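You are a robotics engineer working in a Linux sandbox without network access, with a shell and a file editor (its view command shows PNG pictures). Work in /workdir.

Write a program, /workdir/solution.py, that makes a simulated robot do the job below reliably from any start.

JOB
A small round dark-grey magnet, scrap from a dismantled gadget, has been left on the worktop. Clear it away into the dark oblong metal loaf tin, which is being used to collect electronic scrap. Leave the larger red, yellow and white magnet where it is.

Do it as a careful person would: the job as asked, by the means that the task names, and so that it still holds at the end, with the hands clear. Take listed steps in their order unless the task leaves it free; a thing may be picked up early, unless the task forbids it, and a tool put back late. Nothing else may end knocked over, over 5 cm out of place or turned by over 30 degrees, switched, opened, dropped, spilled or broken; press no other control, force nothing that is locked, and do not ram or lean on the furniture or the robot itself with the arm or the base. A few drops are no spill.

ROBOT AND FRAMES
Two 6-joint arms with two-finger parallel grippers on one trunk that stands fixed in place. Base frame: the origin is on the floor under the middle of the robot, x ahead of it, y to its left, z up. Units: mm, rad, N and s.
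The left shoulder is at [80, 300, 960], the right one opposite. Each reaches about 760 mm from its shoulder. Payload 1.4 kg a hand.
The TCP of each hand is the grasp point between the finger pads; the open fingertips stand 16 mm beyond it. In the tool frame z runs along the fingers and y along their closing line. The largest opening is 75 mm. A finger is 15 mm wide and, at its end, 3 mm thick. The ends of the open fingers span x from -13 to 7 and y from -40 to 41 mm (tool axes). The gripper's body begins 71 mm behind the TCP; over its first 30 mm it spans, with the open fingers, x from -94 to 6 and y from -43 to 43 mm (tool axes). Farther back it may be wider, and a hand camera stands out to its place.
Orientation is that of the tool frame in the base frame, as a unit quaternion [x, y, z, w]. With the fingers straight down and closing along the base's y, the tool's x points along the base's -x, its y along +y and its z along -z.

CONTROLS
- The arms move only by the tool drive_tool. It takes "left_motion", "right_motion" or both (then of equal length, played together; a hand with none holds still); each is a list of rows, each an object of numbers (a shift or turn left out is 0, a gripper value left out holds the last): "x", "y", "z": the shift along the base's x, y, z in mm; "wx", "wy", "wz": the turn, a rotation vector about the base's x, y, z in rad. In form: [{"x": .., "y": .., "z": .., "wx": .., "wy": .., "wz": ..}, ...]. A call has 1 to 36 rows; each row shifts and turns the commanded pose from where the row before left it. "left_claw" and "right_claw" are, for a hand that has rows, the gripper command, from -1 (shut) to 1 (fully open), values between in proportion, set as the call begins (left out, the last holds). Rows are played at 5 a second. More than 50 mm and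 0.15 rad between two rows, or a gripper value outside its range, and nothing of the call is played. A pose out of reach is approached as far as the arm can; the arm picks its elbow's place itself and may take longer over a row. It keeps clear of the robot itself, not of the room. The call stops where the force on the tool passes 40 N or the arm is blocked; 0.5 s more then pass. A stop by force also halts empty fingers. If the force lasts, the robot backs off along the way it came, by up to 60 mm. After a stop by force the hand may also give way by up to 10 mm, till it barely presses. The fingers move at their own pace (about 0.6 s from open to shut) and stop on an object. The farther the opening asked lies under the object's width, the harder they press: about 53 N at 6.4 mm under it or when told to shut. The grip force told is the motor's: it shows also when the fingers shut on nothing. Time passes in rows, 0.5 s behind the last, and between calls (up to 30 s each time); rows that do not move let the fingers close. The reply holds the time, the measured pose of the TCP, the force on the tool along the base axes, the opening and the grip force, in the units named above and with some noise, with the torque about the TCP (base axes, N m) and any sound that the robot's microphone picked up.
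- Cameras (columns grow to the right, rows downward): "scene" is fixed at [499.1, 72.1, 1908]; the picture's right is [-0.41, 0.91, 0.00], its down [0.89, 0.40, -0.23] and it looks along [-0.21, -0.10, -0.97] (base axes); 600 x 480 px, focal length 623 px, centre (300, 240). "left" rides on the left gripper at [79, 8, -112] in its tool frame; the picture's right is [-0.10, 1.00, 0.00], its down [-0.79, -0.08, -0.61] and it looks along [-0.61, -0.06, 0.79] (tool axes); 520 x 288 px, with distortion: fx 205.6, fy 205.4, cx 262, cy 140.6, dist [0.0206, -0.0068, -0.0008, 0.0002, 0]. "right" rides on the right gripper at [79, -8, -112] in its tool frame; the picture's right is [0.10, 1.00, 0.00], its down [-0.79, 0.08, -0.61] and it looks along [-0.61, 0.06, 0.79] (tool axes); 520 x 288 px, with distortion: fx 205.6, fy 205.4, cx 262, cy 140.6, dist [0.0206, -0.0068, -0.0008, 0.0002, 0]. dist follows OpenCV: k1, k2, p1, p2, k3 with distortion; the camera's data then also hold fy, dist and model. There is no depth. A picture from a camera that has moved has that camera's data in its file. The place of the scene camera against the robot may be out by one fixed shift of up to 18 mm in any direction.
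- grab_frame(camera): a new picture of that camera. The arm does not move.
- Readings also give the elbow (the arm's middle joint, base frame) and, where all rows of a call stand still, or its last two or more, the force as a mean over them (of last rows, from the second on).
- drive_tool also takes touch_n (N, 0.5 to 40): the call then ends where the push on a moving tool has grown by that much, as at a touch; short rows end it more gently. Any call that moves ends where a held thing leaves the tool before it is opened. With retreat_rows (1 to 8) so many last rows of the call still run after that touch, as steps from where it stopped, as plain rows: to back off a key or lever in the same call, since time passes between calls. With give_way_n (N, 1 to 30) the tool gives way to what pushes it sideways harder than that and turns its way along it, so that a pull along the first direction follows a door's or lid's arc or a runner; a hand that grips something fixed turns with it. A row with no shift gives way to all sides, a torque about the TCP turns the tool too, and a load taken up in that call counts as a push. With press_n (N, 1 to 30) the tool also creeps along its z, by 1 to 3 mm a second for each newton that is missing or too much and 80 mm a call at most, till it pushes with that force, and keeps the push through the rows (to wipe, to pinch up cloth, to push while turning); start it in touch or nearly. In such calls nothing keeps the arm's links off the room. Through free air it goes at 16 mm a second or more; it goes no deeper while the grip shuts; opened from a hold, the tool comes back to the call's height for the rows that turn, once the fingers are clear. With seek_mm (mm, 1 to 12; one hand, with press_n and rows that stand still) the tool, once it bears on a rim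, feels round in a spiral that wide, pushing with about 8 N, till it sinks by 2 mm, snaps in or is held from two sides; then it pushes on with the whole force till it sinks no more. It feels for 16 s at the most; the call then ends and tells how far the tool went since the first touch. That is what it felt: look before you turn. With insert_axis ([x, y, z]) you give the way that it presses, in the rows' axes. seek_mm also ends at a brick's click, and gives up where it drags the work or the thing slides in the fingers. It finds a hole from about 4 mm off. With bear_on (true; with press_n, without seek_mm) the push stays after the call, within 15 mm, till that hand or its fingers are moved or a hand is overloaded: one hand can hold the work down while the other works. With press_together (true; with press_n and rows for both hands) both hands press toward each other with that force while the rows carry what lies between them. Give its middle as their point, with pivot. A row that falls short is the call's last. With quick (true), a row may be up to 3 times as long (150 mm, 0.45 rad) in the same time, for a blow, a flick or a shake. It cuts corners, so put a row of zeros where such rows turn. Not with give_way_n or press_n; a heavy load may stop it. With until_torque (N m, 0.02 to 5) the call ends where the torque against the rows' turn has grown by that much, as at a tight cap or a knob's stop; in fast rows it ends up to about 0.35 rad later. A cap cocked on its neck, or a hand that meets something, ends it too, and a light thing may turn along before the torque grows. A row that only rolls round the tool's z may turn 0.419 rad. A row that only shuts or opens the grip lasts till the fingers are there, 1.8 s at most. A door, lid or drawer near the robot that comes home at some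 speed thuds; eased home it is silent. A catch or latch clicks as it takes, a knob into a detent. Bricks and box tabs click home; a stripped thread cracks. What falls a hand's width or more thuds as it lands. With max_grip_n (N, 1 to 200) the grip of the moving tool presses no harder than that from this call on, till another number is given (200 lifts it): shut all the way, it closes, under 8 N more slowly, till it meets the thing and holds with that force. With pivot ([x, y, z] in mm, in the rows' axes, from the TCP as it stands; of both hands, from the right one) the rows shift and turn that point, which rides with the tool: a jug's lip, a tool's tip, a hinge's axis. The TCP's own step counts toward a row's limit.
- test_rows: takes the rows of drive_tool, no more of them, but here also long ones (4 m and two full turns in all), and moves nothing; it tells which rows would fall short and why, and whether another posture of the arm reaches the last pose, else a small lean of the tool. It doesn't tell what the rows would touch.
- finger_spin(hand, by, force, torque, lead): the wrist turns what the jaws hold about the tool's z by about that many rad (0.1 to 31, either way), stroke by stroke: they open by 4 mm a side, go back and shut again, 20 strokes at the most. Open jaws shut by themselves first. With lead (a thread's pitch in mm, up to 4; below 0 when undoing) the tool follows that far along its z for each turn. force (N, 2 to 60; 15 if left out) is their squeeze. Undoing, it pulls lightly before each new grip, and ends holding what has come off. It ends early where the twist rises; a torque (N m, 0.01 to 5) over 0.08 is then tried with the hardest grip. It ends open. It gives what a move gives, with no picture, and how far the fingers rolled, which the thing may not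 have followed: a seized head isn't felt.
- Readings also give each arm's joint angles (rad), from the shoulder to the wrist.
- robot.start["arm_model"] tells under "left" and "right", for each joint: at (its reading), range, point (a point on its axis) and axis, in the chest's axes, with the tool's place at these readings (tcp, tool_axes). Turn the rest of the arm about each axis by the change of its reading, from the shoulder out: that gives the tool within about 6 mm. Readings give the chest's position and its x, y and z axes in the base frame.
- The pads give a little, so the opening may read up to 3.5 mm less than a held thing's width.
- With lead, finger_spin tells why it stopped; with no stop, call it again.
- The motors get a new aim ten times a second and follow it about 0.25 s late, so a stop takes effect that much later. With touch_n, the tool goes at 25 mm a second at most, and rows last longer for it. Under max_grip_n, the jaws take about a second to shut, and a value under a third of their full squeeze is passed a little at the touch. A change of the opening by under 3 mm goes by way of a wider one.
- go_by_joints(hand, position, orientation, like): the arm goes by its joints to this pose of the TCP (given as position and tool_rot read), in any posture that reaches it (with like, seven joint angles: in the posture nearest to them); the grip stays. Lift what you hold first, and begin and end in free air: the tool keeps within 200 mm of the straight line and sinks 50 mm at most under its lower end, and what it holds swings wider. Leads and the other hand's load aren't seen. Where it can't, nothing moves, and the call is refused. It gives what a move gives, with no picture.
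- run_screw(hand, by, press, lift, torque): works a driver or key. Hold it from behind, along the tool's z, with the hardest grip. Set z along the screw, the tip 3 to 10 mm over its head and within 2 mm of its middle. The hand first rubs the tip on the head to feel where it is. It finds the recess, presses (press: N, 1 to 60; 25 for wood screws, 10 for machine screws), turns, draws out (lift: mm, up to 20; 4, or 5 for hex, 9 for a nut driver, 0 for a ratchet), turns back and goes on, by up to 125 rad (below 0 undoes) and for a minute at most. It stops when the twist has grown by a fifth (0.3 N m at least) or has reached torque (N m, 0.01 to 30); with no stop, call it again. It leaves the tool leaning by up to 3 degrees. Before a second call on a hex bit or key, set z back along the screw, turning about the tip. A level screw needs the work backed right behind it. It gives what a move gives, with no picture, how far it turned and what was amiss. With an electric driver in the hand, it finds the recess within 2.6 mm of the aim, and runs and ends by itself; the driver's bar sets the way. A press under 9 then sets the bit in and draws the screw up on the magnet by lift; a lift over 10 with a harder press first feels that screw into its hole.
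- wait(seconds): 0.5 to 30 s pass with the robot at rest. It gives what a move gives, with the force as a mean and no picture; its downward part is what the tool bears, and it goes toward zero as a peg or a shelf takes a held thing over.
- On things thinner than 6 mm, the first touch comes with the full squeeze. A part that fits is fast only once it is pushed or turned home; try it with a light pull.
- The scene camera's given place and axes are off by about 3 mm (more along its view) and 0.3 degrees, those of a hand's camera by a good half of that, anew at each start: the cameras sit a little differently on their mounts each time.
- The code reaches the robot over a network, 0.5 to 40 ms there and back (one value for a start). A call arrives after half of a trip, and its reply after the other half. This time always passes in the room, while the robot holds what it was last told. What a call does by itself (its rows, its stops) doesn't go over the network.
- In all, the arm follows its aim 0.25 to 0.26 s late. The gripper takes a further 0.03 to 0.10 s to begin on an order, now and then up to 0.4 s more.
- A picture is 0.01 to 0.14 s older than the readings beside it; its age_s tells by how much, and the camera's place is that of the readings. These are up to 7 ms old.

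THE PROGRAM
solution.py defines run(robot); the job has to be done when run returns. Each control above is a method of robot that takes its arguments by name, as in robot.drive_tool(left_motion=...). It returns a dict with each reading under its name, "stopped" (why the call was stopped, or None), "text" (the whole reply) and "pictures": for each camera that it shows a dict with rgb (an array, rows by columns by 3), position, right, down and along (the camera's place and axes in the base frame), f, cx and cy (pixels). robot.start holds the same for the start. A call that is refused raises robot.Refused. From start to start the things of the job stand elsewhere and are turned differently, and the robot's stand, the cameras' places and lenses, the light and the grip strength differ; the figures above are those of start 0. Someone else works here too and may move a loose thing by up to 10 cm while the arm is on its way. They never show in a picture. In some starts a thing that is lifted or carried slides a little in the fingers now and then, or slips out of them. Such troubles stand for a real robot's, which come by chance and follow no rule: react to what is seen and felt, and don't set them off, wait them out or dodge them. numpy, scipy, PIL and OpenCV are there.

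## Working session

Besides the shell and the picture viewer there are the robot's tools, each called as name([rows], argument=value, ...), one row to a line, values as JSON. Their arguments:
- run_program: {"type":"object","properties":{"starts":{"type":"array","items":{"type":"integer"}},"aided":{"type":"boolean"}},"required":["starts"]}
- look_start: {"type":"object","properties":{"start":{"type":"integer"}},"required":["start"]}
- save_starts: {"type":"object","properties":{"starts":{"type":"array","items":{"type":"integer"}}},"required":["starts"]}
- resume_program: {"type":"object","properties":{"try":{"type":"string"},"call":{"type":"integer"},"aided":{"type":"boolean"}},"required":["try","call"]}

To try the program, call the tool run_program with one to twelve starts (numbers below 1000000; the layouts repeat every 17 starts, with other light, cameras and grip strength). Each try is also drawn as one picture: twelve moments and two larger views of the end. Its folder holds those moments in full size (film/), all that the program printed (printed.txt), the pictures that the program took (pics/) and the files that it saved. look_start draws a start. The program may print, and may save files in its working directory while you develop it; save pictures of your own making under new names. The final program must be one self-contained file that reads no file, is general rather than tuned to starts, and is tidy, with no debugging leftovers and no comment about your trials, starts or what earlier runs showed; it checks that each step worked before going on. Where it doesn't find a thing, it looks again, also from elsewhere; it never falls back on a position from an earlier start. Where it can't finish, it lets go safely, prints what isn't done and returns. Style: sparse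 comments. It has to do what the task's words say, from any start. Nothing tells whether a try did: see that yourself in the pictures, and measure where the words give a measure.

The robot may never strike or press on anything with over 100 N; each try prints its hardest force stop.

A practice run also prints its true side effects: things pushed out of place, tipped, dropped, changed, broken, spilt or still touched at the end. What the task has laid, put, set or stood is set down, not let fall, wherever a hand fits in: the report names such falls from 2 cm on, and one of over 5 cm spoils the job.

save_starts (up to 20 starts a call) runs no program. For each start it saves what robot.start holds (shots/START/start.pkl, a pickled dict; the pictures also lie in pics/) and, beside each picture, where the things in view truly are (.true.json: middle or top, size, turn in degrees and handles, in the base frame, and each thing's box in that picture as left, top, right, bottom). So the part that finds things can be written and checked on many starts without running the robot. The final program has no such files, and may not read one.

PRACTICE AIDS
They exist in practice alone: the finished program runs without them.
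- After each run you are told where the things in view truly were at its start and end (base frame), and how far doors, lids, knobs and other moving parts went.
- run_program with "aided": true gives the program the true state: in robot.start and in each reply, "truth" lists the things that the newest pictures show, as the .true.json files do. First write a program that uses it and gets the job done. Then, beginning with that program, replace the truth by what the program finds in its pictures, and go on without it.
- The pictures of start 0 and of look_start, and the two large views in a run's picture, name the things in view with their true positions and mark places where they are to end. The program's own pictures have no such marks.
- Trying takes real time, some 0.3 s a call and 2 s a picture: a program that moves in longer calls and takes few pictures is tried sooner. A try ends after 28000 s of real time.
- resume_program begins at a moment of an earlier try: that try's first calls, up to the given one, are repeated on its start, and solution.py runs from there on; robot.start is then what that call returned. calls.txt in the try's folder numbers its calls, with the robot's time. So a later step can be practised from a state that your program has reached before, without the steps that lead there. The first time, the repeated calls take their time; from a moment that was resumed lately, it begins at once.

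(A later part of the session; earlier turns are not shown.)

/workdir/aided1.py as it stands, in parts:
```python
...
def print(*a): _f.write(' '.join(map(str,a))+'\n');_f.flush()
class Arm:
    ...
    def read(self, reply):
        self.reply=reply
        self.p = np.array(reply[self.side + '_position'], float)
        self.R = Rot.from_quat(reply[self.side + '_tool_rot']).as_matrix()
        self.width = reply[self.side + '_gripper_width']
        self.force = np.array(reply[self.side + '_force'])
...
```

```bash
cd /workdir; for s in 7 10 14 16; do echo == $s; sed -n '6,7p;12,34p' runs/004_start$s/out.txt | sed 's/np.float64//g; s/the force on the tool changed by as much as was asked; the commanded pose now lies on the row.s line, as far along as the tool got//; s/  */ /g' | grep -v '^close1' | cut -c1-150 | awk '!/truth/ || $0!=p {print} /truth/{p=$0}'; done; sed -n '35,$p' runs/004_start16/out.txt | sed 's/  */ /g' | cut -c1-170
```

```text
== 7
left [((36.3), array([ 0., 33., 0.]), 0.6), ((14.3), array([30., 36., 0.]), 0.6)]
right [((57.0), array([ 0., 27., 0.]), 0.3), ((5.6), array([-20., 42., 0.]), 0.6)]
app 14.9 None p [437.1 -96.5 974. ] err [-1. -0.4 2.3] [ 0.4 -0. 0. ] F [-4. 5. -1.2] w 49.9 0.0 []
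 truth [([460.0, -119.0, 916.0], 0)] [([593.0, 35.0, 945.0], 99.0)]
app 16.3 None p [ 447.8 -106.6 944.3] err [-0.7 0.3 -2.4] [0.6 0.4 0. ] F [-5.5 4.8 -2.6] w 49.9 0.2 []
app 17.6 None p [ 457.8 -117.2 939. ] err [ 1. -1.6 1.3] [-0.2 -0.4 0. ] F [-5.1 4.7 -1.6] w 49.9 0.0 []
touch 18.6 stopped in row 2 (left hand): p [ 458. -117.8 939.9] err [ 1.2 -2.2 25.2] F [ 5.4 -6.5 1.7] w 49.9 0.0 []
close 22.6 None p [ 458.1 -117.6 940.6] err [0.1 0.2 0.7] F [-3.8 2.8 -1.5] w 0.0 32.2 []
close2 24.4 None p [ 458.2 -117.6 940.6] err [0.1 0. 0. ] F [-2.6 3.5 -2. ] w 0.0 32.6 []
 truth [([493.0, -168.0, 916.0], 0)] [([593.0, 35.0, 945.0], 99.0)]
lift 25.9 None p [440.3 -98.8 957.9] err [ 0.1 -0.5 -8.8] F [ 5.2 -5.4 2. ] w 0.0 32.1 []
lift 27.7 None p [ 406.9 -62.5 1051.6] err [ 1.9 -1.1 -0.1] [-0.2 -0.4 -0.1] F [-0.1 -0.9 -0.2] w 0.0 32.2 []
carry 30.2 None p [ 446.9 139.1 1057.7] err [ 0.4 -1. 4.2] [-0.2 0.1 -0.6] F [ 4.6 -2.7 3. ] w 0.0 32.1 []
app 32.4 None p [ 534.6 103.6 1045.8] err [-3.4 1.4 7.3] [-0.3 -0.7 0.3] F [-6.1 3.6 -3.6] w 0.0 31.8 []
app 33.9 None p [ 560.1 94.1 1000. ] err [-0.1 1.1 1.5] [ 0.1 -0. 0.5] F [-8.4 3.7 -3.5] w 0.0 32.2 []
app 35.3 None p [579.1 85.9 965. ] err [-0.5 0.9 1.5] [ 0.1 -0.1 0.1] F [-4.4 1.6 -0.3] w 0.0 32.3 []
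== 10
left [((53.6), array([ 0., 27., 0.]), 0.3), ((15.1), array([-70., 30., 0.]), 0.3)]
right [((67.7), array([ 0., 27., 0.]), 0.45), ((5.9), array([20., 42., -8.]), 0.6)]
app 13.4 None p [466.2 28.4 977.7] err [ 1.9 -2.7 5.7] [-0.6 -0.6 0.2] F [-0.3 -0.5 1.9] w 50.0 0.2 []
 truth [([478.0, 22.0, 916.0], 0)] [([400.0, 238.0, 945.0], 0.0)]
app 14.7 None p [471.4 26.8 946.9] err [ 0.8 -0.1 -0.1] [ 0.4 -0.4 -0.5] F [-0.6 -0.7 2.4] w 50.0 0.1 []
app 15.9 None p [475.1 25.3 935.6] err [-0.5 1.7 -2.4] [ 0.4 -0.1 -0.1] F [-2.9 1.4 -0.4] w 50.0 0.1 []
touch 17.1 stopped in row 3 (left hand): p [474.9 26.3 932.8] err [-0.7 2.7 17.8] F [-4.8 1.9 -1.6] w 50.0 0.1 []
close 21.0 None p [475.1 25.6 936.6] err [ 0.2 -0.7 3.8] F [-4.1 2.9 -0.4] w 0.0 3.3 []
close2 22.8 None p [475.2 25.5 936.6] err [0. 0. 0.] F [-4.9 3.3 -0.4] w 0.0 3.2 []
 truth [([486.0, 15.0, 916.0], 0)] [([400.0, 238.0, 945.0], 0.0)]
lift 24.4 None p [467. 31.3 955.9] err [ 1.4 1. -11.1] F [ 0.5 0.8 -2.3] w 0.0 3.2 []
lift 25.9 None p [ 444.9 45.1 1058.2] err [0.6 0.7 6.2] [-0.4 -0.4 0.1] F [-4. 1.9 -4.7] w 0.0 2.9 []
carry 28.8 None p [ 253.9 248.1 1056. ] err [ 8.9 -9.9 2.1] [ 0.3 -0.6 1.9] F [ 1.8 -2.5 2.5] w 0.0 2.8 ['left hand out of reach, approached as far as
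app 30.8 None p [ 332.2 240. 1037. ] err [-5. 2.9 -1.9] [0.2 0.9 0.4] F [-2.9 0.1 -2.8] w 0.0 2.8 []
app 32.1 None p [ 352.2 233.3 1003. ] err [ 3.3 -1.1 4.1] [-0.3 -0.6 -0.3] F [-0.5 0.1 2.2] w 0.0 3.5 []
app 33.4 None p [359.4 231.3 964.5] err [ 0.3 -0.8 0.6] [-0.3 -0.5 -0.3] F [-0.3 0.5 2.2] w 0.0 2.8 []
== 14
left [None, ((18.3), array([10., 30., 0.]), 0.3)]
right [((38.1), array([ 0., 39., 0.]), 0.6), ((11.4), array([-40., 39., 8.]), 0.45)]
app 16.2 None p [598. -88.9 970.8] err [-0.9 0.3 -0.4] [-0.2 0.4 -0.3] F [-5.2 -2.1 -0.9] w 50.0 0.0 []
 truth [([630.0, -77.0, 916.0], 0)] [([465.0, 159.0, 945.0], 85.0)]
app 17.4 None p [613. -83.6 947.1] err [0.1 0.1 0.9] [ 0. -0.3 -0.2] F [-1.2 -1.1 0.2] w 50.0 0.1 []
app 18.8 None p [624.7 -79. 938.2] err [0.7 0.3 1. ] [ 0.1 -0.4 -0.1] F [-8. -3.2 -1.8] w 50.0 0.0 []
touch 19.9 stopped in row 2 (right hand): p [624.2 -80.1 937.4] err [ 0.2 -0.8 23.2] F [-6.9 -2.4 -2.7] w 50.0 0.0 []
close 23.6 None p [624.9 -79. 938.7] err [0.7 1.1 1.3] F [3.1 0.8 1.4] w 0.0 28.5 []
close2 25.5 None p [624.9 -79. 938.6] err [0. 0. 0.] F [3.9 2. 2. ] w 0.0 29.2 []
lift 27.1 None p [604.3 -87.9 960. ] err [ 2.6 0.2 -6.2] F [7.3 3.3 2.1] w 0.0 28.6 []
lift 28.9 None p [ 554.8 -106.1 1051.4] err [0.6 0.6 0.2] [-0.1 -0.3 0.4] F [ 2.2 0.7 -1.2] w 0.0 29.2 []
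carry 31.6 None p [ 371.7 21.7 1056.9] err [-0.5 1.9 3.8] [0.5 0. 0.1] F [2.5 1.3 0.9] w 0.0 28.5 []
app 33.8 None p [ 434.2 87.8 1044.1] err [-5.5 -1.2 6. ] [ 0.5 -0.3 -0.1] F [-4.7 -4.5 -3.9] w 0.0 28.8 []
app 35.4 None p [ 453.3 100.2 1002.6] err [ 1. -1.7 4.5] [ 0.2 -0.4 -0.3] F [1.7 3. 2.6] w 0.0 28.9 []
app 36.8 None p [463.8 113.5 963.6] err [0.5 0.3 0.5] [-0.5 -0.1 -0.1] F [-5.2 -5.7 -0.8] w 0.0 28.4 []
== 16
left [None, ((19.4), array([60., 30., 0.]), 0.3)]
right [((12.9), array([20., 42., 0.]), 0.6), ((20.1), array([-10., 30., 0.]), 0.45)]
app 16.6 None p [595.3 -65.6 973.5] err [-1.7 2.1 2.6] [0. 0.3 0.4] F [-6.8 -3.2 -2. ] w 49.8 0.0 []
 truth [([627.0, -52.0, 916.0], 0)] [([494.0, 16.0, 945.0], -58.0)]
app 18.0 None p [611.3 -59.4 953.5] err [0.6 2.4 7.6] [ 0.5 -0.4 0.3] F [-5.1 -2. 0.6] w 49.8 0.1 []
 truth [([627.0, -52.0, 916.0], 0)] [([505.0, 19.0, 945.0], -53.0)]
app 19.5 None p [623.4 -55.8 939.1] err [1.6 1.2 2.2] [ 0.2 -0.4 0.1] F [-6.5 -2.8 0.1] w 49.8 0.0 []
touch 20.6 stopped in row 3 (right hand): p [623.5 -56.4 938.6] err [ 1.7 0.6 24.7] F [1. 1. 1.2] w 49.8 0.0 []
 truth [([627.0, -52.0, 916.0], 0)] [([512.0, 21.0, 945.0], -49.0)]
close 23.7 None p [622.4 -55.4 939.5] err [-1.1 1. 0.9] F [0.1 0.2 0.5] w 17.4 6.3 []
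close2 25.8 None p [620.8 -51.7 943.1] err [-1.6 3.7 3.6] F [-5.6 -2.5 0. ] w 13.3 22.1 []
 truth [([625.0, -50.0, 916.0], 0)] [([521.0, 19.0, 947.0], -48.0)]
lift 27.4 None p [601.7 -62. 959.8] err [ 2. 4.5 -6.1] F [ 1.6 0.9 -0.3] w 9.2 21.2 []
 truth [([625.0, -50.0, 916.0], 0)] [([506.0, 15.0, 955.0], -51.0)]
lift 29.2 None p [ 555.7 -102.6 1020.2] err [ 2.8 -15.8 -30.7] [-6.9 1.5 1.5] F [ 2.2 0.9 -4.5] w 7.7 22.0 []
 truth [([625.0, -50.0, 916.0], 0)] [([467.0, -38.0, 984.0], -47.0)]
carry 31.8 None p [ 367.6 -34.8 1066.4] err [-0.1 -1. 12.5] [-2.3 -2.1 0.9] F [ 3.1 2.4 -1.2] w 7.7 21.8 []
 truth [([625.0, -50.0, 916.0], 0)] [([291.0, 50.0, 1034.0], -58.0)]
app 34.9 None p [ 290.9 -1.7 1039.1] err [-2.9 -4.2 0.2] [-1. -0.1 -0.4] F [ 2.5 4.2 -0.8] w 7.7 22.2 []
 truth [([625.0, -50.0, 916.0], 0)] [([208.0, 80.0, 1010.0], -55.0)]
app 36.2 None p [ 300. 9.9 1007.7] err [-1.2 -2.1 8.8] [ 0.8 -1. -0.5] F [ 0. 0.9 -1.6] w 7.7 22.2 []
 truth [([625.0, -50.0, 916.0], 0)] [([217.0, 92.0, 980.0], -55.0)]
app 37.8 None p [306.2 19.1 962.7] err [-1.4 -1.2 -1.2] [ 0. -0.4 -0.2] F [-1.1 -0.4 -2.5] w 7.7 21.9 []
 truth [([625.0, -50.0, 916.0], 0)] [([223.0, 100.0, 935.0], -55.0)]
app 39.0 None p [312.2 24.2 945.5] err [ 0.9 -0.9 1.6] [ 0.5 0.3 -0.2] F [-0.7 -0.3 -0.9] w 7.7 22.6 []
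 truth [([625.0, -50.0, 916.0], 0)] [([228.0, 105.0, 919.0], -54.0)]
touch 40.9 stopped in row 6 (right hand): the force on the tool changed by as much as was asked; the commanded pose now lies on the row's line, as far along as the tool g
 truth [([625.0, -50.0, 916.0], 0)] [([229.0, 107.0, 914.0], -53.0)]
open 42.0 None p [314.3 24. 936.6] err [-0.4 -1. -0.5] F [-0.1 -0.3 -0.8] w 31.3 0.3 []
 truth [([625.0, -50.0, 916.0], 0)] [([234.0, 102.0, 901.0], -52.0)]
lift 43.8 None p [308.1 20.1 976.1] err [ 3.3 3.3 -2.8] F [ 1. -0.6 -2.1] w 31.3 0.0 []
 truth [([625.0, -50.0, 916.0], 0)] [([234.0, 99.0, 886.0], -54.0)]
lift 45.3 None p [ 291.4 1.7 1053.6] err [ 0.3 2.7 -0.3] F [ 0.5 -1.2 -1.8] w 31.3 0.1 []
 truth [([625.0, -50.0, 916.0], 0)] [([234.0, 99.0, 886.0], -54.0)]
park 48.7 None p [ 268.1 -426.1 1067.5] err [-1.9 3.9 7.5] [ 0.3 -0.5 -0.2] F [-0.2 0.4 -2.3] w 31.3 0.1 []
 truth [([625.0, -50.0, 916.0], 0)] [([234.0, 99.0, 886.0], -54.0)]
```

View /workdir/runs/004_start16/film.png

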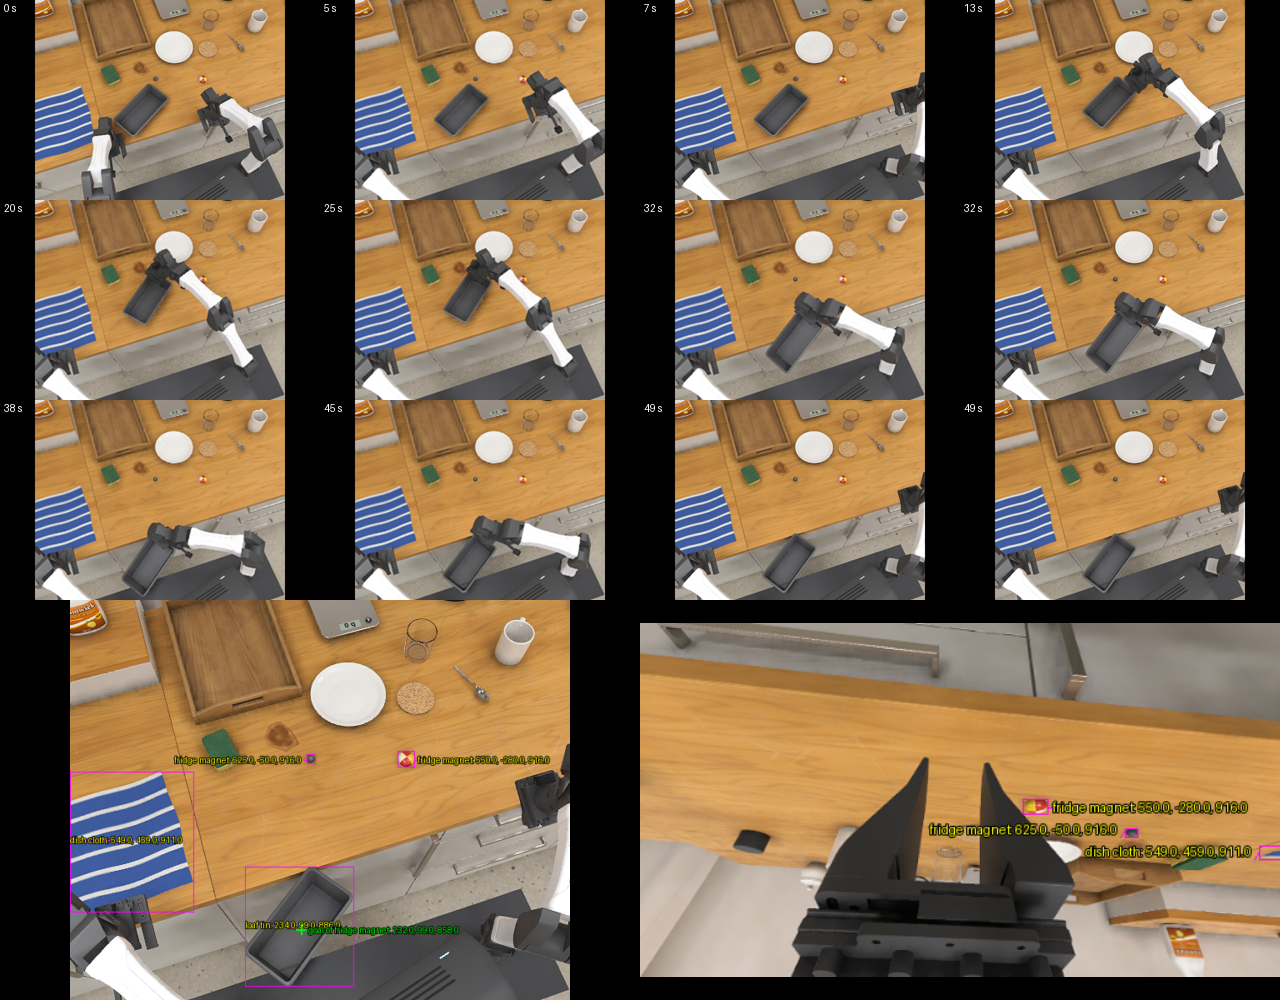

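```bash
cd /workdir; sed -n '5,12p' runs/004_start16/out.txt | cut -c1-120; cat > vis.py <<'E'
import cv2
import numpy as np
from scipy.ndimage import gaussian_filter1d, map_coordinates
from scipy.spatial.transform import Rotation as Rot
UP=np.array([0,0,1.])
class View:
    def __init__(self, picture, tcp=None):
        self.rgb = picture['rgb'].astype(np.float32)
        self.eye = np.array(picture['position'], float)
        self.axes = np.array([picture[k] for k in ('right', 'down', 'along')], float)
        self.focal = np.array([picture['f'], picture.get('fy', picture['f'])])
        self.centre = np.array([picture['cx'], picture['cy']])
        self.dist = np.array(picture.get('dist', np.zeros(5)), float)
        self.tcp = tcp
        r, g, b = np.moveaxis(cv2.GaussianBlur(self.rgb, (0, 0), 0.7), -1, 0)
        woody = (r > g) & (g > b) & (r - b > 0.42 * r) & (g > 0.55 * r) & (g < 0.85 * r) & (r > 40)
        level = np.percentile(r[woody], 65) if woody.sum() > 200 else 170.
        top = np.maximum(np.maximum(r, g), b)
        chroma = (top - np.minimum(np.minimum(r, g), b)) / (0.6 * top + 0.2 * level)
        self.level=level
        self.red = self.rgb[..., 0] / level
        self.grey = np.clip((0.52 - chroma) / 0.22, 0, 1) * np.clip((0.85 - top / level) / 0.2, 0, 1)
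    def project(self, P, tilt=None):
        if tilt is not None:
            P = self.tcp + (P - self.tcp) @ Rot.from_rotvec(tilt).as_matrix()
        q = (P - self.eye) @ self.axes.T
        xy = q[..., :2] / np.maximum(q[..., 2:], 1.)
        r2 = np.minimum((xy * xy).sum(-1, keepdims=True), 2.5)
        return xy * (1 + self.dist[0] * r2 + self.dist[1] * r2 * r2) * self.focal + self.centre
    def ray(self, uv):
        xy = (np.asarray(uv, float) - self.centre) / self.focal
        r2 = (xy * xy).sum(-1, keepdims=True)
        xy = xy / (1 + self.dist[0] * r2 + self.dist[1] * r2 * r2)
        d = np.concatenate([xy, np.ones_like(r2)], -1) @ self.axes
        return d / np.linalg.norm(d, axis=-1, keepdims=True)
def sample(image, uv, outside=np.nan):
    return map_coordinates(image, [uv[..., 1], uv[..., 0]], order=1, cval=outside)
E
python3 - <<'E'
import pickle,glob
from vis import *
ims=[]
for d in ['003_start0','003_start13','004_start5','004_start10','004_start14','004_start3']:
    L=pickle.load(open(f'runs/{d}/log.pkl','rb'));row=[]
    for t,side,r in L:
        if t in('mag45','tin110') and side in r.get('pictures',{}):
            v=View(r['pictures'][side]);row+=[v.rgb[...,::-1].astype(np.uint8)[:200],cv2.cvtColor((v.grey*255).astype(np.uint8),8)[:200]]
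    ims.append(np.hstack(row))
cv2.imwrite('m0.png',np.vstack(ims))
E
```

```text
    truth [([627.0, -52.0, 916.0], 0)] [([466.0, 66.0, 945.0], -58.0)]
left [None, (np.float64(19.4), array([60., 30.,  0.]), 0.3)]
right [(np.float64(12.9), array([20., 42.,  0.]), 0.6), (np.float64(20.1), array([-10.,  30.,   0.]), 0.45)]
view 13.2 None p [ 511.3 -110.4 1045.9] err [-1.2 -6.2  5. ] [ 0.1 -0.1 -0.3] F [-4.3 -1.7 -3.1] w 49.8 0.1 []
    truth [([627.0, -52.0, 916.0], 0)] [([491.0, 18.0, 945.0], -59.0)]
app 15.2 None p [ 579.1  -75.7 1005.2] err [ 1.4  0.4 -0.7] [ 0.4 -0.9  0.5] F [-7.1 -2.3 -3. ] w 49.8 0.0 []
    truth [([627.0, -52.0, 916.0], 0)] [([492.0, 15.0, 945.0], -59.0)]
app 16.6 None p [595.3 -65.6 973.5] err [-1.7  2.1  2.6] [0.  0.3 0.4] F [-6.8 -3.2 -2. ] w 49.8 0.0 []
```

View /workdir/m0.png

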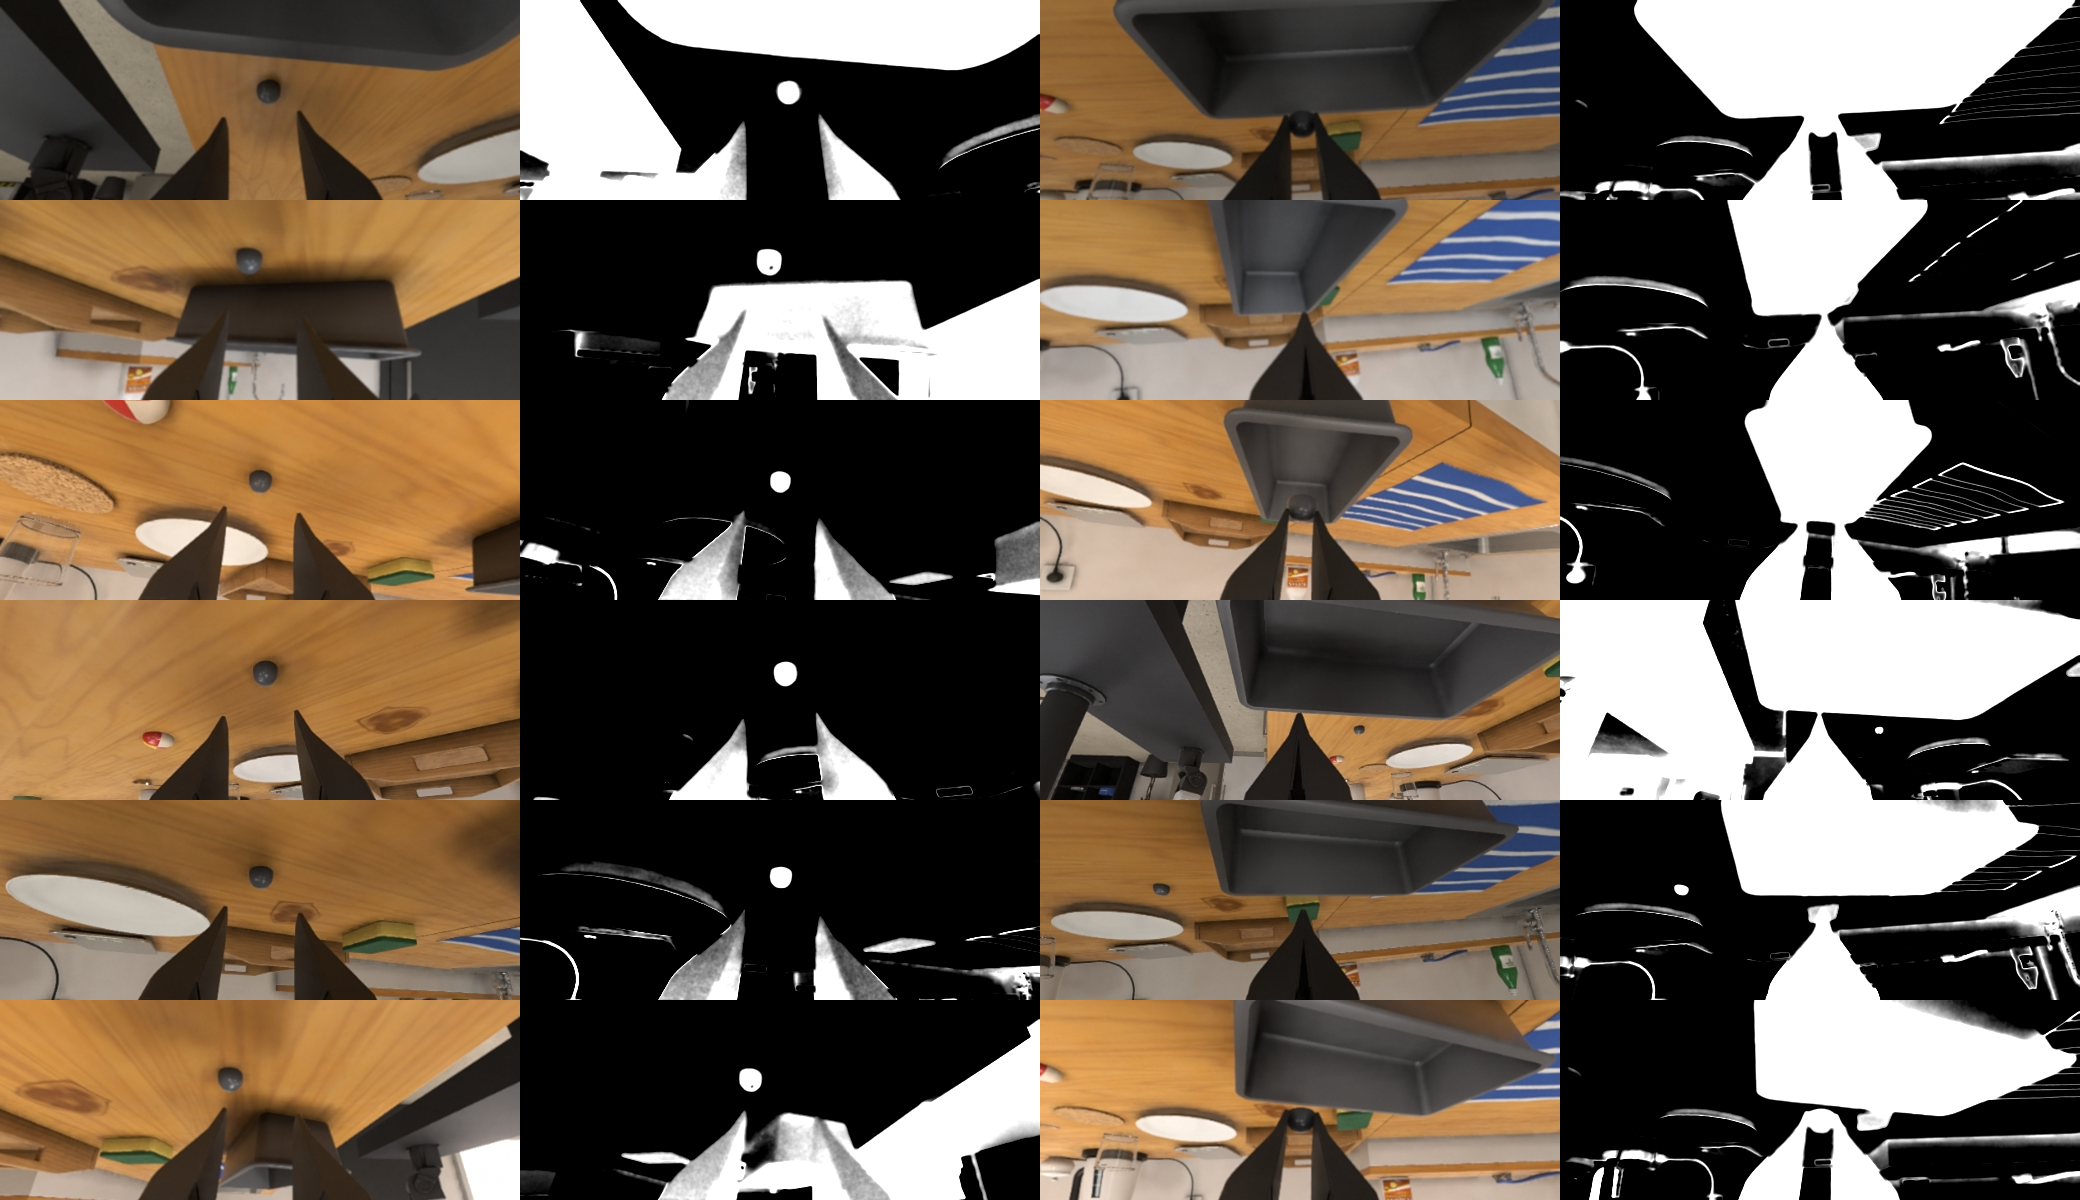

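```bash
cd /workdir; cat >> vis.py <<'E'

def ring(half_length, half_width, corner, z, n=6):
    a = (np.arange(4)[:, None] + np.linspace(0, 1, n)).ravel() * np.pi / 2
    sx, sy = np.repeat([1, -1, -1, 1], n), np.repeat([1, 1, -1, -1], n)
    return np.stack([sx * (half_length - corner) + corner * np.cos(a),
                     sy * (half_width - corner) + corner * np.sin(a), 0 * a + z], -1)

def magnet_shape(h=10.,d=6.,r0=11.):
    return [np.vstack([ring(r0,r0,r0,0,9)]+[ring(r, r, r, z, 9) for r, z in [(11 * np.cos(a), h + d * np.sin(a)) for a in np.linspace(0, 1.5, 7)]])]

def tin_shape(L=125,W=65,c=16,t=4,bl=106,bw=46,bc=8,tl=119,tw=59):
    rim=np.vstack([ring(L-t+t*np.cos(a),W-t+t*np.cos(a),c-t+t*np.cos(a),70-t+t*np.sin(a)) for a in np.radians([-90,-45,0,45,90])])
    return [rim,np.vstack([ring(bl,bw,bc,0),ring(tl,tw,c-6,64)])]

def placed(points, pose):
    c, s = np.cos(pose[3]), np.sin(pose[3])
    return points @ np.array([[c, s, 0], [-s, c, 0], [0, 0, 1]]) + pose[:3]

def pixels(view, points, pose):
    return view.project(placed(points, pose), pose[4:])

def outline(view, shape, pose, spacing):
    """Model points on the visible outline and their outward normals in the picture."""
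    hulls, found = [], []
    for part in shape:
        part = np.vstack([part] + [part + t * (np.roll(part, 1, 0) - part) for t in (0.25, 0.5, 0.75)])
        q = view.local(placed(part, pose), pose[4:])
        part, q = part[q[:, 2] > 15], q[q[:, 2] > 15]
        if len(q) < 10:
            continue
        flat = (q[:, :2] / q[:, 2:] * view.focal).astype(np.float32)
        i = cv2.convexHull(flat, returnPoints=False)[:, 0]
        j = np.roll(i, -1)
        edge = flat[j] - flat[i]
        length = np.linalg.norm(edge, axis=1) + 1e-6
        s = np.arange(0, length.sum() - 1e-2, spacing)
        k = np.searchsorted(np.cumsum(length), s, side='right').clip(0, len(i) - 1)
        t = ((s - (np.cumsum(length) - length)[k]) / length[k])[:, None]
        w = t * q[i[k], 2:] / (t * q[i[k], 2:] + (1 - t) * q[j[k], 2:])
        hulls.append(flat[i])
        found.append((part[i[k]] * (1 - w) + part[j[k]] * w, edge[k, ::-1] * [1, -1] / length[k, None], flat[i[k]] + t * edge[k]))
    points, normals = [np.zeros((0, 3))], [np.zeros((0, 2))]
    for k, (P, n, flat) in enumerate(found):
        keep = view.shows(pixels(view, P, pose))
        for hull in hulls[:k] + hulls[k + 1:]:
            keep[keep] = [cv2.pointPolygonTest(hull, (float(u), float(v)), False) < 0 for u, v in flat[keep]]
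        points.append(P[keep]); normals.append(n[keep])
    return np.vstack(points), np.vstack(normals)

def edges(view, uv, normals, span):
    """Offset along each normal to the best step from dark grey to something else, and its strength."""
    s = np.arange(-span - 4, span + 4.01, 0.5)
    line = uv[:, None] + s[:, None] * normals[:, None]
    grey = sample(view.grey, line)
    slope = np.sqrt(sum(gaussian_filter1d(sample(view.rgb[..., c], line, 0), 1.6, axis=1, order=1) ** 2 for c in range(2)))
    step = np.nan_to_num((grey[:, :-16] + grey[:, 4:-12]) / 2 - (grey[:, 12:-4] + grey[:, 16:]) / 2).clip(0, 1)
    slope, s = slope[:, 8:-8], s[8:-8]
    rows = np.arange(len(uv))
    k = np.argmax(step * np.sqrt(slope) * np.exp(-0.5 * (s / span) ** 2), axis=1).clip(1, len(s) - 2)
    for _ in range(3):
        k = (k + np.argmax([slope[rows, k + d] for d in (-1, 0, 1)], axis=0) - 1).clip(1, len(s) - 2)
    a, b, c = (slope[rows, k + d] for d in (-1, 0, 1))
    return s[k] + 0.25 * ((a - c) / np.minimum(a - 2 * b + c, -1e-6)).clip(-1, 1), step[rows, k]

UNIT=np.array([1,1,1,.01,.01,.01,.01])
def jacobian(view,P,n,pose):
    uv = pixels(view, P, pose)
    return uv,np.stack([(pixels(view, P, pose + d) - uv) / d.sum() for d in np.diag(0.1*UNIT)], -1)

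def fit(view, shape, start, prior, sigma, spans, spacing, noise=1.):
    pose=start.copy()
    for span in spans:
        P, n = outline(view, shape, pose, spacing)
        if len(P) < 12: return pose,0.,0,None
        uv,J = jacobian(view,P,n,pose)
        J=np.einsum('ni,nij->nj',n,J)*sigma
        offset, strength = edges(view, uv, n, span)
        x0=(pose-prior)/np.maximum(sigma,1e-9);dx=np.zeros(7)
        for scale in (span, span / 2, span / 4, span/4):
            w = strength / (1 + ((offset - J @ dx) / scale) ** 2)**2 / max(noise, span / 2) ** 2
            H=J.T @ (J * w[:, None]) + np.eye(7)
            dx = np.linalg.solve(H, J.T @ (w * offset) - x0)
        pose = pose + dx * sigma
    res=offset - J @ dx
    good = (np.abs(res) < 1.5*noise) & (strength > 0.3)
    return pose,good.mean(),len(P),dict(uv=uv,n=n,offset=offset,res=res,good=good,P=P,strength=strength,cov=np.linalg.inv(H)*np.outer(sigma,sigma))

def search(view, shape, pose, sigma, spacing, gap, count=3000):
    P, n = outline(view, shape, pose, spacing)
    if len(P) < 12: return pose
    uv,J = jacobian(view,P,n,pose)
    rng=np.random.default_rng(0)
    soft=cv2.GaussianBlur(view.grey,(0,0),gap*0.6)
    best=np.zeros(7)
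    for scale in (1,0.4):
        tries=best+rng.uniform(-2,2,(count,7))*sigma*scale;tries[0]=best
        at=uv+np.einsum('nij,kj->kni',J,tries)
        score=np.nan_to_num(sample(soft,at-gap*n)-sample(soft,at+gap*n)).mean(1)
        best=tries[np.argmax(score)]
    return pose+best

def _local(self,P,tilt=None):
    if tilt is not None and self.tcp is not None:
        P = self.tcp + (P - self.tcp) @ Rot.from_rotvec(tilt).as_matrix()
    return (P - self.eye) @ self.axes.T
def _project(self,P,tilt=None):
    q=self.local(P,tilt)
    xy = q[..., :2] / np.maximum(q[..., 2:], 1.)
    r2 = np.minimum((xy * xy).sum(-1, keepdims=True), 2.5)
    return xy * (1 + self.dist[0] * r2 + self.dist[1] * r2 * r2) * self.focal + self.centre
def _shows(self,uv):
    return sample(self.free,uv,0)>0.5
View.local=_local;View.project=_project;View.shows=_shows
def hand_view(picture,side,reply):
    v=View(picture,np.array(reply[side+'_position']))
    R=Rot.from_quat(reply[side+'_tool_rot']).as_matrix();w=reply[side+'_gripper_width']
    free=np.zeros(v.grey.shape,np.float32);free[4:-4,4:-4]=1
    parts=[np.array([[x,s*(w/2+y),z] for x,y,z in((7,-2,18),(7,5,18),(-13,-2,18),(14,30,-48),(14,-1,-48),(-90,-1,-40),(-90,30,-40),(14,30,-62))]) for s in(1,-1)]
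    parts.append(np.array([[x,y,z] for x in(14,-90) for y in(-50,50) for z in(-50,-95)]))
    for P in parts:
        h=cv2.convexHull(v.project(P@R.T+v.tcp).astype(np.int32))
        cv2.fillConvexPoly(free,h,0);cv2.polylines(free,[h],True,0,5)
    v.free=free;v.R=R
    return v
E
cat > tmag.py <<'E'
import pickle,glob,sys
from vis import *
np.set_printoptions(precision=1,suppress=True,linewidth=200)
data=[]
for d in sorted(glob.glob('runs/00[34]_*')):
    if d.endswith('16'): continue
    L=pickle.load(open(f'{d}/log.pkl','rb'))
    m=[o['centre'] for o in [r for t,s,r in L if t=='first'][0]['truth'] if o['name']=='fridge magnet' and o['size'][0]<30][0]
    prior=np.array([m[0],m[1],905,0,0,0,0.]);sig=np.array([12,12,6,0,0,0,0.])
    for t,side,r in L:
        if t.startswith('mag') and side in r.get('pictures',{}):
            v=hand_view(r['pictures'][side],side,r['arm'])
            p=search(v,magnet_shape(),prior,sig,2,2.5,1500)
            p,g,n,info=fit(v,magnet_shape(),p,prior,np.array([30,30,30,0,0,0,0.]),(4,3,2,2),1.5,0.4)
            if g>0.4: data.append((d,t,v,p));prior=p;sig=np.array([3,3,3,0,0,0,0.])
            if len(sys.argv)>1:print(d,t,p[:3]-[m[0],m[1],910],round(g,2),n)
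pickle.dump(data,open('mag.pkl','wb'))
from scipy.optimize import minimize
def cost(x):
    c=[]
    for d,t,v,p in data[::2]:
        p,g,n,i=fit(v,magnet_shape(*x),p,p,np.array([30,30,30,0,.05,.05,0.]),(2,2),1.5,0.4)
        c.append(np.mean(np.minimum(i['res'][i['strength']>0.5]**2,0.5)))
    return np.sqrt(np.mean(c))
r=minimize(cost,[10,6,11.],method='Nelder-Mead',options=dict(maxfev=70,initial_simplex=[[10,6,11],[8,6,11],[10,8,11],[10,6,10.5]]));print(r.x.tolist(),r.fun,cost([10,6,11]))
E
time python3 tmag.py v
```

```text
runs/003_start0 mag0 [ 10.3 -29.5 -13.8] 0.97 36
runs/003_start0 mag80 [  5.2 -25.1 -12.7] 0.87 47
runs/003_start0 mag45 [  4.1 -24.   -9.9] 0.79 52
runs/003_start0 mag20 [  1.9 -19.9  -5. ] 0.54 57
runs/003_start0 mag8 [ -3.9 -20.4   3.5] 0.11 61
runs/003_start0 magt [  7.2 -19.9   6.4] 0.15 61
runs/003_start1 mag0 [ 22.8  17.9 -11.9] 0.97 33
runs/003_start1 mag80 [ 18.8  14.  -13.7] 0.89 44
runs/003_start1 mag45 [ 17.1  10.1 -11. ] 0.82 50
runs/003_start1 mag20 [ 17.1   8.7 -10.5] 0.77 56
runs/003_start1 mag8 [15.8  7.3 -8.6] 0.78 60
runs/003_start1 magt [16.3  7.1 -8.7] 0.78 60
runs/003_start13 mag0 [ 11.   16.9 -26.1] 0.74 42
runs/003_start13 mag80 [  5.4  12.  -20.3] 0.67 57
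runs/003_start13 mag45 [  3.4   8.5 -13.2] 0.78 58
runs/003_start13 mag20 [ 2.   4.6 -8. ] 0.72 61
runs/003_start13 mag8 [ 2.   6.4 -7.5] 0.63 62
runs/003_start13 magt [ 2.8  7.3 -7.8] 0.62 61
runs/004_start10 mag0 [ 16.6 -16.9 -25.5] 0.94 35
runs/004_start10 mag80 [ 17.4  -9.5 -22.6] 0.79 48
runs/004_start10 mag45 [ 18.7  -9.2 -20.2] 0.77 53
runs/004_start10 mag20 [ 18.9 -10.6 -17.5] 0.75 56
runs/004_start10 mag8 [ 18.4 -10.5 -15.8] 0.75 59
runs/004_start10 magt [ 18.6 -10.5 -15.3] 0.75 59
runs/004_start14 mag0 [ 21.2  11.5 -28.2] 0.97 33
runs/004_start14 mag80 [ 19.6   6.9 -24.3] 0.79 47
runs/004_start14 mag45 [ 20.4   7.5 -20.3] 0.76 50
runs/004_start14 mag20 [ 19.3   6.  -16.4] 0.73 55
runs/004_start14 mag8 [ 19.    5.3 -15.2] 0.72 60
runs/004_start14 magt [ 18.5   4.1 -14.7] 0.75 60
runs/004_start2 mag0 [ 28.    4.3 -21. ] 0.94 34
runs/004_start2 mag80 [ 21.9   6.  -17.8] 0.83 46
runs/004_start2 mag45 [ 21.8   5.1 -15.7] 0.75 51
runs/004_start2 mag20 [ 20.7   4.9 -13. ] 0.73 56
runs/004_start2 mag8 [ 20.5   4.6 -10.7] 0.75 59
runs/004_start2 magt [ 19.8   4.4 -10. ] 0.76 59
runs/004_start3 mag0 [ 18.7  33.6 -10.2] 0.81 43
runs/004_start3 mag80 [ 10.9  28.3 -10.4] 0.8 51
runs/004_start3 mag45 [ 7.7 27.  -8.5] 0.83 53
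runs/004_start3 mag20 [ 4.5 26.4 -6.5] 0.96 46
runs/004_start3 mag8 [ 4.1 24.6 -5.4] 0.83 58
runs/004_start3 magt [ 3.9 23.7 -4.4] 0.85 59
runs/004_start5 mag0 [ 15.8  -0.5 -41.8] 1.0 32
runs/004_start5 mag80 [ 14.5   0.4 -36.4] 0.77 44
runs/004_start5 mag45 [ 17.7   1.4 -32.1] 0.73 49
runs/004_start5 mag20 [ 19.7   1.5 -27.6] 0.72 54
runs/004_start5 mag8 [ 10.5  -1.7 -39.8] 0.63 62
runs/004_start5 magt [ 13.2  -0.2 -17.4] 0.68 65
runs/004_start7 mag0 [ 18.6 -18.5 -20. ] 1.0 32
runs/004_start7 mag80 [ 19.7 -16.8 -20.7] 0.79 43
runs/004_start7 mag45 [ 18.9 -16.6 -16.3] 0.77 48
runs/004_start7 mag20 [ 18.4 -14.3 -12.1] 0.76 54
runs/004_start7 mag8 [ 17.4 -12.8 -10.6] 0.8 60
runs/004_start7 magt [ 16.5 -12.8 -10.6] 0.77 60
runs/004_start8 mag0 [ 17.2 -24.3 -15.9] 1.0 33
runs/004_start8 mag80 [ 13.3 -21.6 -14.4] 0.8 45
runs/004_start8 mag45 [ 12.5 -19.   -9.4] 0.78 50
runs/004_start8 mag20 [ 12.6 -18.5  -6.1] 0.76 54
runs/004_start8 mag8 [ 11.5 -16.1  -4.3] 0.77 61
runs/004_start8 magt [ 11.4 -15.8  -4.9] 0.74 61
[5.963493837977476, 8.408791559732641, 11.386341248244669] 0.17578720609226015 0.3630790330646702
real	0m39.054s
user	0m36.032s
sys	0m1.683s
```

```bash
cd /workdir; cat > tmag2.py <<'E'
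import pickle,glob,sys
from vis import *
from scipy.optimize import least_squares
np.set_printoptions(precision=1,suppress=True,linewidth=200)
data=[x for x in pickle.load(open('mag.pkl','rb')) if not(x[0].endswith('t5') and x[1] in('mag8','magt'))]
def shape(r,h,d,r1): return [np.vstack([ring(r,r,r,0,9),ring(r,r,r,h,9)]+[ring(q, q, q, z, 9) for q, z in [(r1 * np.cos(a), h + d * np.sin(a)) for a in np.linspace(0, 1.5, 7)]])]
runs=sorted({x[0] for x in data});E=[]
for d,t,v,p in data:
    p,g,n,i=fit(v,shape(11,6,8.2,10.7),p,p,np.array([30,30,30,0,0,0,0.]),(3,2,2),1.5,0.4)
    k=i['good'];E.append((runs.index(d),t,v,p,(i['uv']+i['offset'][:,None]*i['n'])[k],i['n'][k],g))
def res(x,sep=False):
    S=shape(*x[:4])[0];out=[]
    for k,(ri,t,v,p,uv,n,g) in enumerate(E):
        y=x[5+6*ri:11+6*ri];z=x[5+6*len(runs)+3*k:][:3]
        pose=np.r_[y[:3]+z,0,y[3:]*0.01]
        q=pixels(v,S,pose)
        out+=[((uv*n).sum(1)-(q@n.T).max(0)-x[4])/0.5,z/0.5]
    for ri in range(len(runs)): out.append(x[8+6*ri:11+6*ri]/5)
    return np.concatenate(out)
x0=np.r_[11,6,8.2,10.7,0,np.concatenate([np.r_[[e[3][:3] for e in E if e[0]==ri][-1],0,0,0] for ri in range(len(runs))]),np.zeros(3*len(E))]
r=least_squares(res,x0,max_nfev=8);x=r.x
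print(np.round(x[:5],2).tolist(),np.sqrt(np.mean(r.fun**2))*0.5)
for ri,d in enumerate(runs):
    L=pickle.load(open(f'{d}/log.pkl','rb'))
    m=[o['centre'] for o in [r for t,s,r in L if t=='first'][0]['truth'] if o['name']=='fridge magnet' and o['size'][0]<30][0]
    y=x[5+6*ri:11+6*ri];print(d,y[:3]-[m[0],m[1],910],np.degrees(y[3:]*.01))
    for k,(r2,t,v,p,uv,n,g) in enumerate(E):
        if r2==ri:
            p0=np.r_[y[:3],0,y[3:]*.01]
            p,g,n,i=fit(v,shape(*x[:4]),p0,p0,np.array([30,30,30,0,0,0,0.]),(3,2,2),1.5,0.4)
            ray=p0[:3]-v.eye;ray/=np.linalg.norm(ray)
            print('    ',t,x[5+6*len(runs)+3*k:][:3],'depth err',round((p-p0)[:3]@ray,1),round(g,2), end='')
            if t=='magt': print(' tool',v.R.T@Rot.from_rotvec(p0[4:]).inv().apply(p0[:3]-v.tcp),'tcp h',round(v.tcp[2]-p0[2],1),'pitch',np.degrees(np.arccos(-Rot.from_rotvec(p0[4:]).apply(v.R[:,2])[2])).round(1),end='')
    print()
E
time python3 tmag2.py
```

```text
[10.63, 6.01, 8.15, 10.4, -0.02] 0.17147044695102223
runs/003_start0 [-0.3 -9.   4.3] [0.5 1.6 0.2]
     mag0 [ 0.1 -0.1  0. ] depth err 2.0 1.0     mag80 [-0.3  0.  -0. ] depth err -0.3 1.0     mag45 [0.2 0.2 0. ] depth err -0.7 1.0     mag20 [-0.1 -0.2 -0. ] depth err 2.5 0.56
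runs/003_start1 [2.6 1.2 1. ] [-3.8  0.8 -0.8]
     mag0 [ 0.1 -0.1  0.2] depth err -2.0 1.0     mag80 [-0.2  0.4  0.2] depth err -2.1 1.0     mag45 [-0.2 -0.3 -0. ] depth err -1.8 1.0     mag20 [-0.1 -0.  -0.3] depth err -0.2 1.0     mag8 [ 0.   0.2 -0.1] depth err 0.1 1.0     magt [ 0.3 -0.2  0.1] depth err -0.0 1.0 tool [ 1.3  2.1 25.8] tcp h 24.1 pitch 25.0
runs/003_start13 [ 0.7  0.  -5. ] [ 2.  -1.  -0.4]
     mag0 [0.  0.3 0.3] depth err 2.0 0.9     mag80 [-0.1 -0.6 -0.1] depth err -2.4 0.95     mag45 [-0.2 -0.4 -0.3] depth err -5.1 0.75     mag20 [0.2 0.1 0. ] depth err -1.6 0.64     mag8 [-0.2  0.4  0. ] depth err 2.0 0.64     magt [0.3 0.3 0.1] depth err 2.2 0.66 tool [ 8.  -1.3 26.4] tcp h 23.9 pitch 46.7
runs/004_start10 [ 6.6 -0.7 -3.6] [-1.9 -0.2  6.1]
     mag0 [-0.1 -0.2  0.1] depth err -2.0 1.0     mag80 [-0.   0.1  0. ] depth err -1.4 1.0     mag45 [ 0.1  0.3 -0.1] depth err -0.1 1.0     mag20 [-0.1 -0.  -0.3] depth err -0.2 1.0     mag8 [-0.2 -0.2  0. ] depth err -0.4 1.0     magt [0.1 0.  0.2] depth err -0.6 1.0 tool [ 2.5  0.7 28.4] tcp h 26.4 pitch 27.5
runs/004_start14 [ 3.3 -1.6 -5.6] [ 1.3 -1.3 -2.9]
     mag0 [ 0.  -0.2 -0.1] depth err -0.5 1.0     mag80 [-0.1  0.1  0. ] depth err -1.0 1.0     mag45 [-0.1  0.6  0.1] depth err 0.1 1.0     mag20 [-0.1  0.1 -0.1] depth err -0.1 1.0     mag8 [ 0.1  0.1 -0.1] depth err 0.3 1.0     magt [ 0.2 -0.7  0.1] depth err -0.5 1.0 tool [14.4 -2.  31. ] tcp h 33.0 pitch 40.4
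runs/004_start2 [ 4.6  0.3 -1. ] [-1.5 -0.5  2.7]
     mag0 [ 0.1 -0.2  0.1] depth err 0.9 1.0     mag80 [-0.   0.5  0.2] depth err -1.0 1.0     mag45 [-0.  -0.2 -0.2] depth err 0.0 1.0     mag20 [-0.2 -0.1 -0.4] depth err -0.3 1.0     mag8 [ 0.2 -0.1  0. ] depth err -0.0 1.0     magt [-0.  -0.   0.3] depth err -0.8 1.0 tool [ 2.9 -0.9 24.2] tcp h 22.0 pitch 32.4
runs/004_start3 [3.4 8.7 2. ] [-1.4  2.1 -0.5]
     mag0 [0.  0.1 0.1] depth err 0.1 1.0     mag80 [ 0.  -0.1  0.1] depth err -1.2 1.0     mag45 [-0.2 -0.2 -0.3] depth err -0.3 1.0     mag20 [-0.6  0.  -0.4] depth err -0.1 1.0     mag8 [ 0.4  0.2 -0. ] depth err -0.1 1.0     magt [0.3 0.  0.5] depth err -1.0 1.0 tool [ 0.9 -1.5 27. ] tcp h 22.8 pitch 34.5
runs/004_start5 [  5.   -3.7 -10.7] [ 0.7 -4.5  1.1]
     mag0 [ 0.1 -0.   0.1] depth err -0.2 1.0     mag80 [-0.2 -0.1 -0.1] depth err -0.8 1.0     mag45 [-0.2  0.2 -0.3] depth err -0.0 1.0     mag20 [ 0.3 -0.1  0.2] depth err -0.0 1.0
runs/004_start7 [ 6.8 -1.  -0.4] [-0.3 -1.1  0.6]
     mag0 [-0.1 -0.2  0.1] depth err 0.7 1.0     mag80 [ 0.3  0.4 -0.2] depth err 1.0 1.0     mag45 [-0.2 -0.4  0.1] depth err 0.9 1.0     mag20 [ 0.2  0.1 -0.1] depth err 0.3 1.0     mag8 [0.2 0.2 0.1] depth err -0.3 1.0     magt [-0.4 -0.2  0.1] depth err -0.7 1.0 tool [10.9  4.4 29.4] tcp h 30.3 pitch 34.4
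runs/004_start8 [ 2.9 -2.4  3.2] [ 0.5 -1.6 -1.4]
     mag0 [0.2 0.1 0. ] depth err 2.0 1.0     mag80 [-0.2 -0.1 -0.3] depth err 0.8 1.0     mag45 [-0.1 -0.1 -0.2] depth err 0.1 1.0     mag20 [-0.2 -0.4  0.1] depth err 0.1 1.0     mag8 [0.1 0.1 0.3] depth err -0.8 1.0     magt [ 0.2  0.4 -0. ] depth err -1.0 1.0 tool [11.9  0.6 25.5] tcp h 27.1 pitch 40.1
real	0m39.808s
user	0m37.494s
sys	0m0.809s
```

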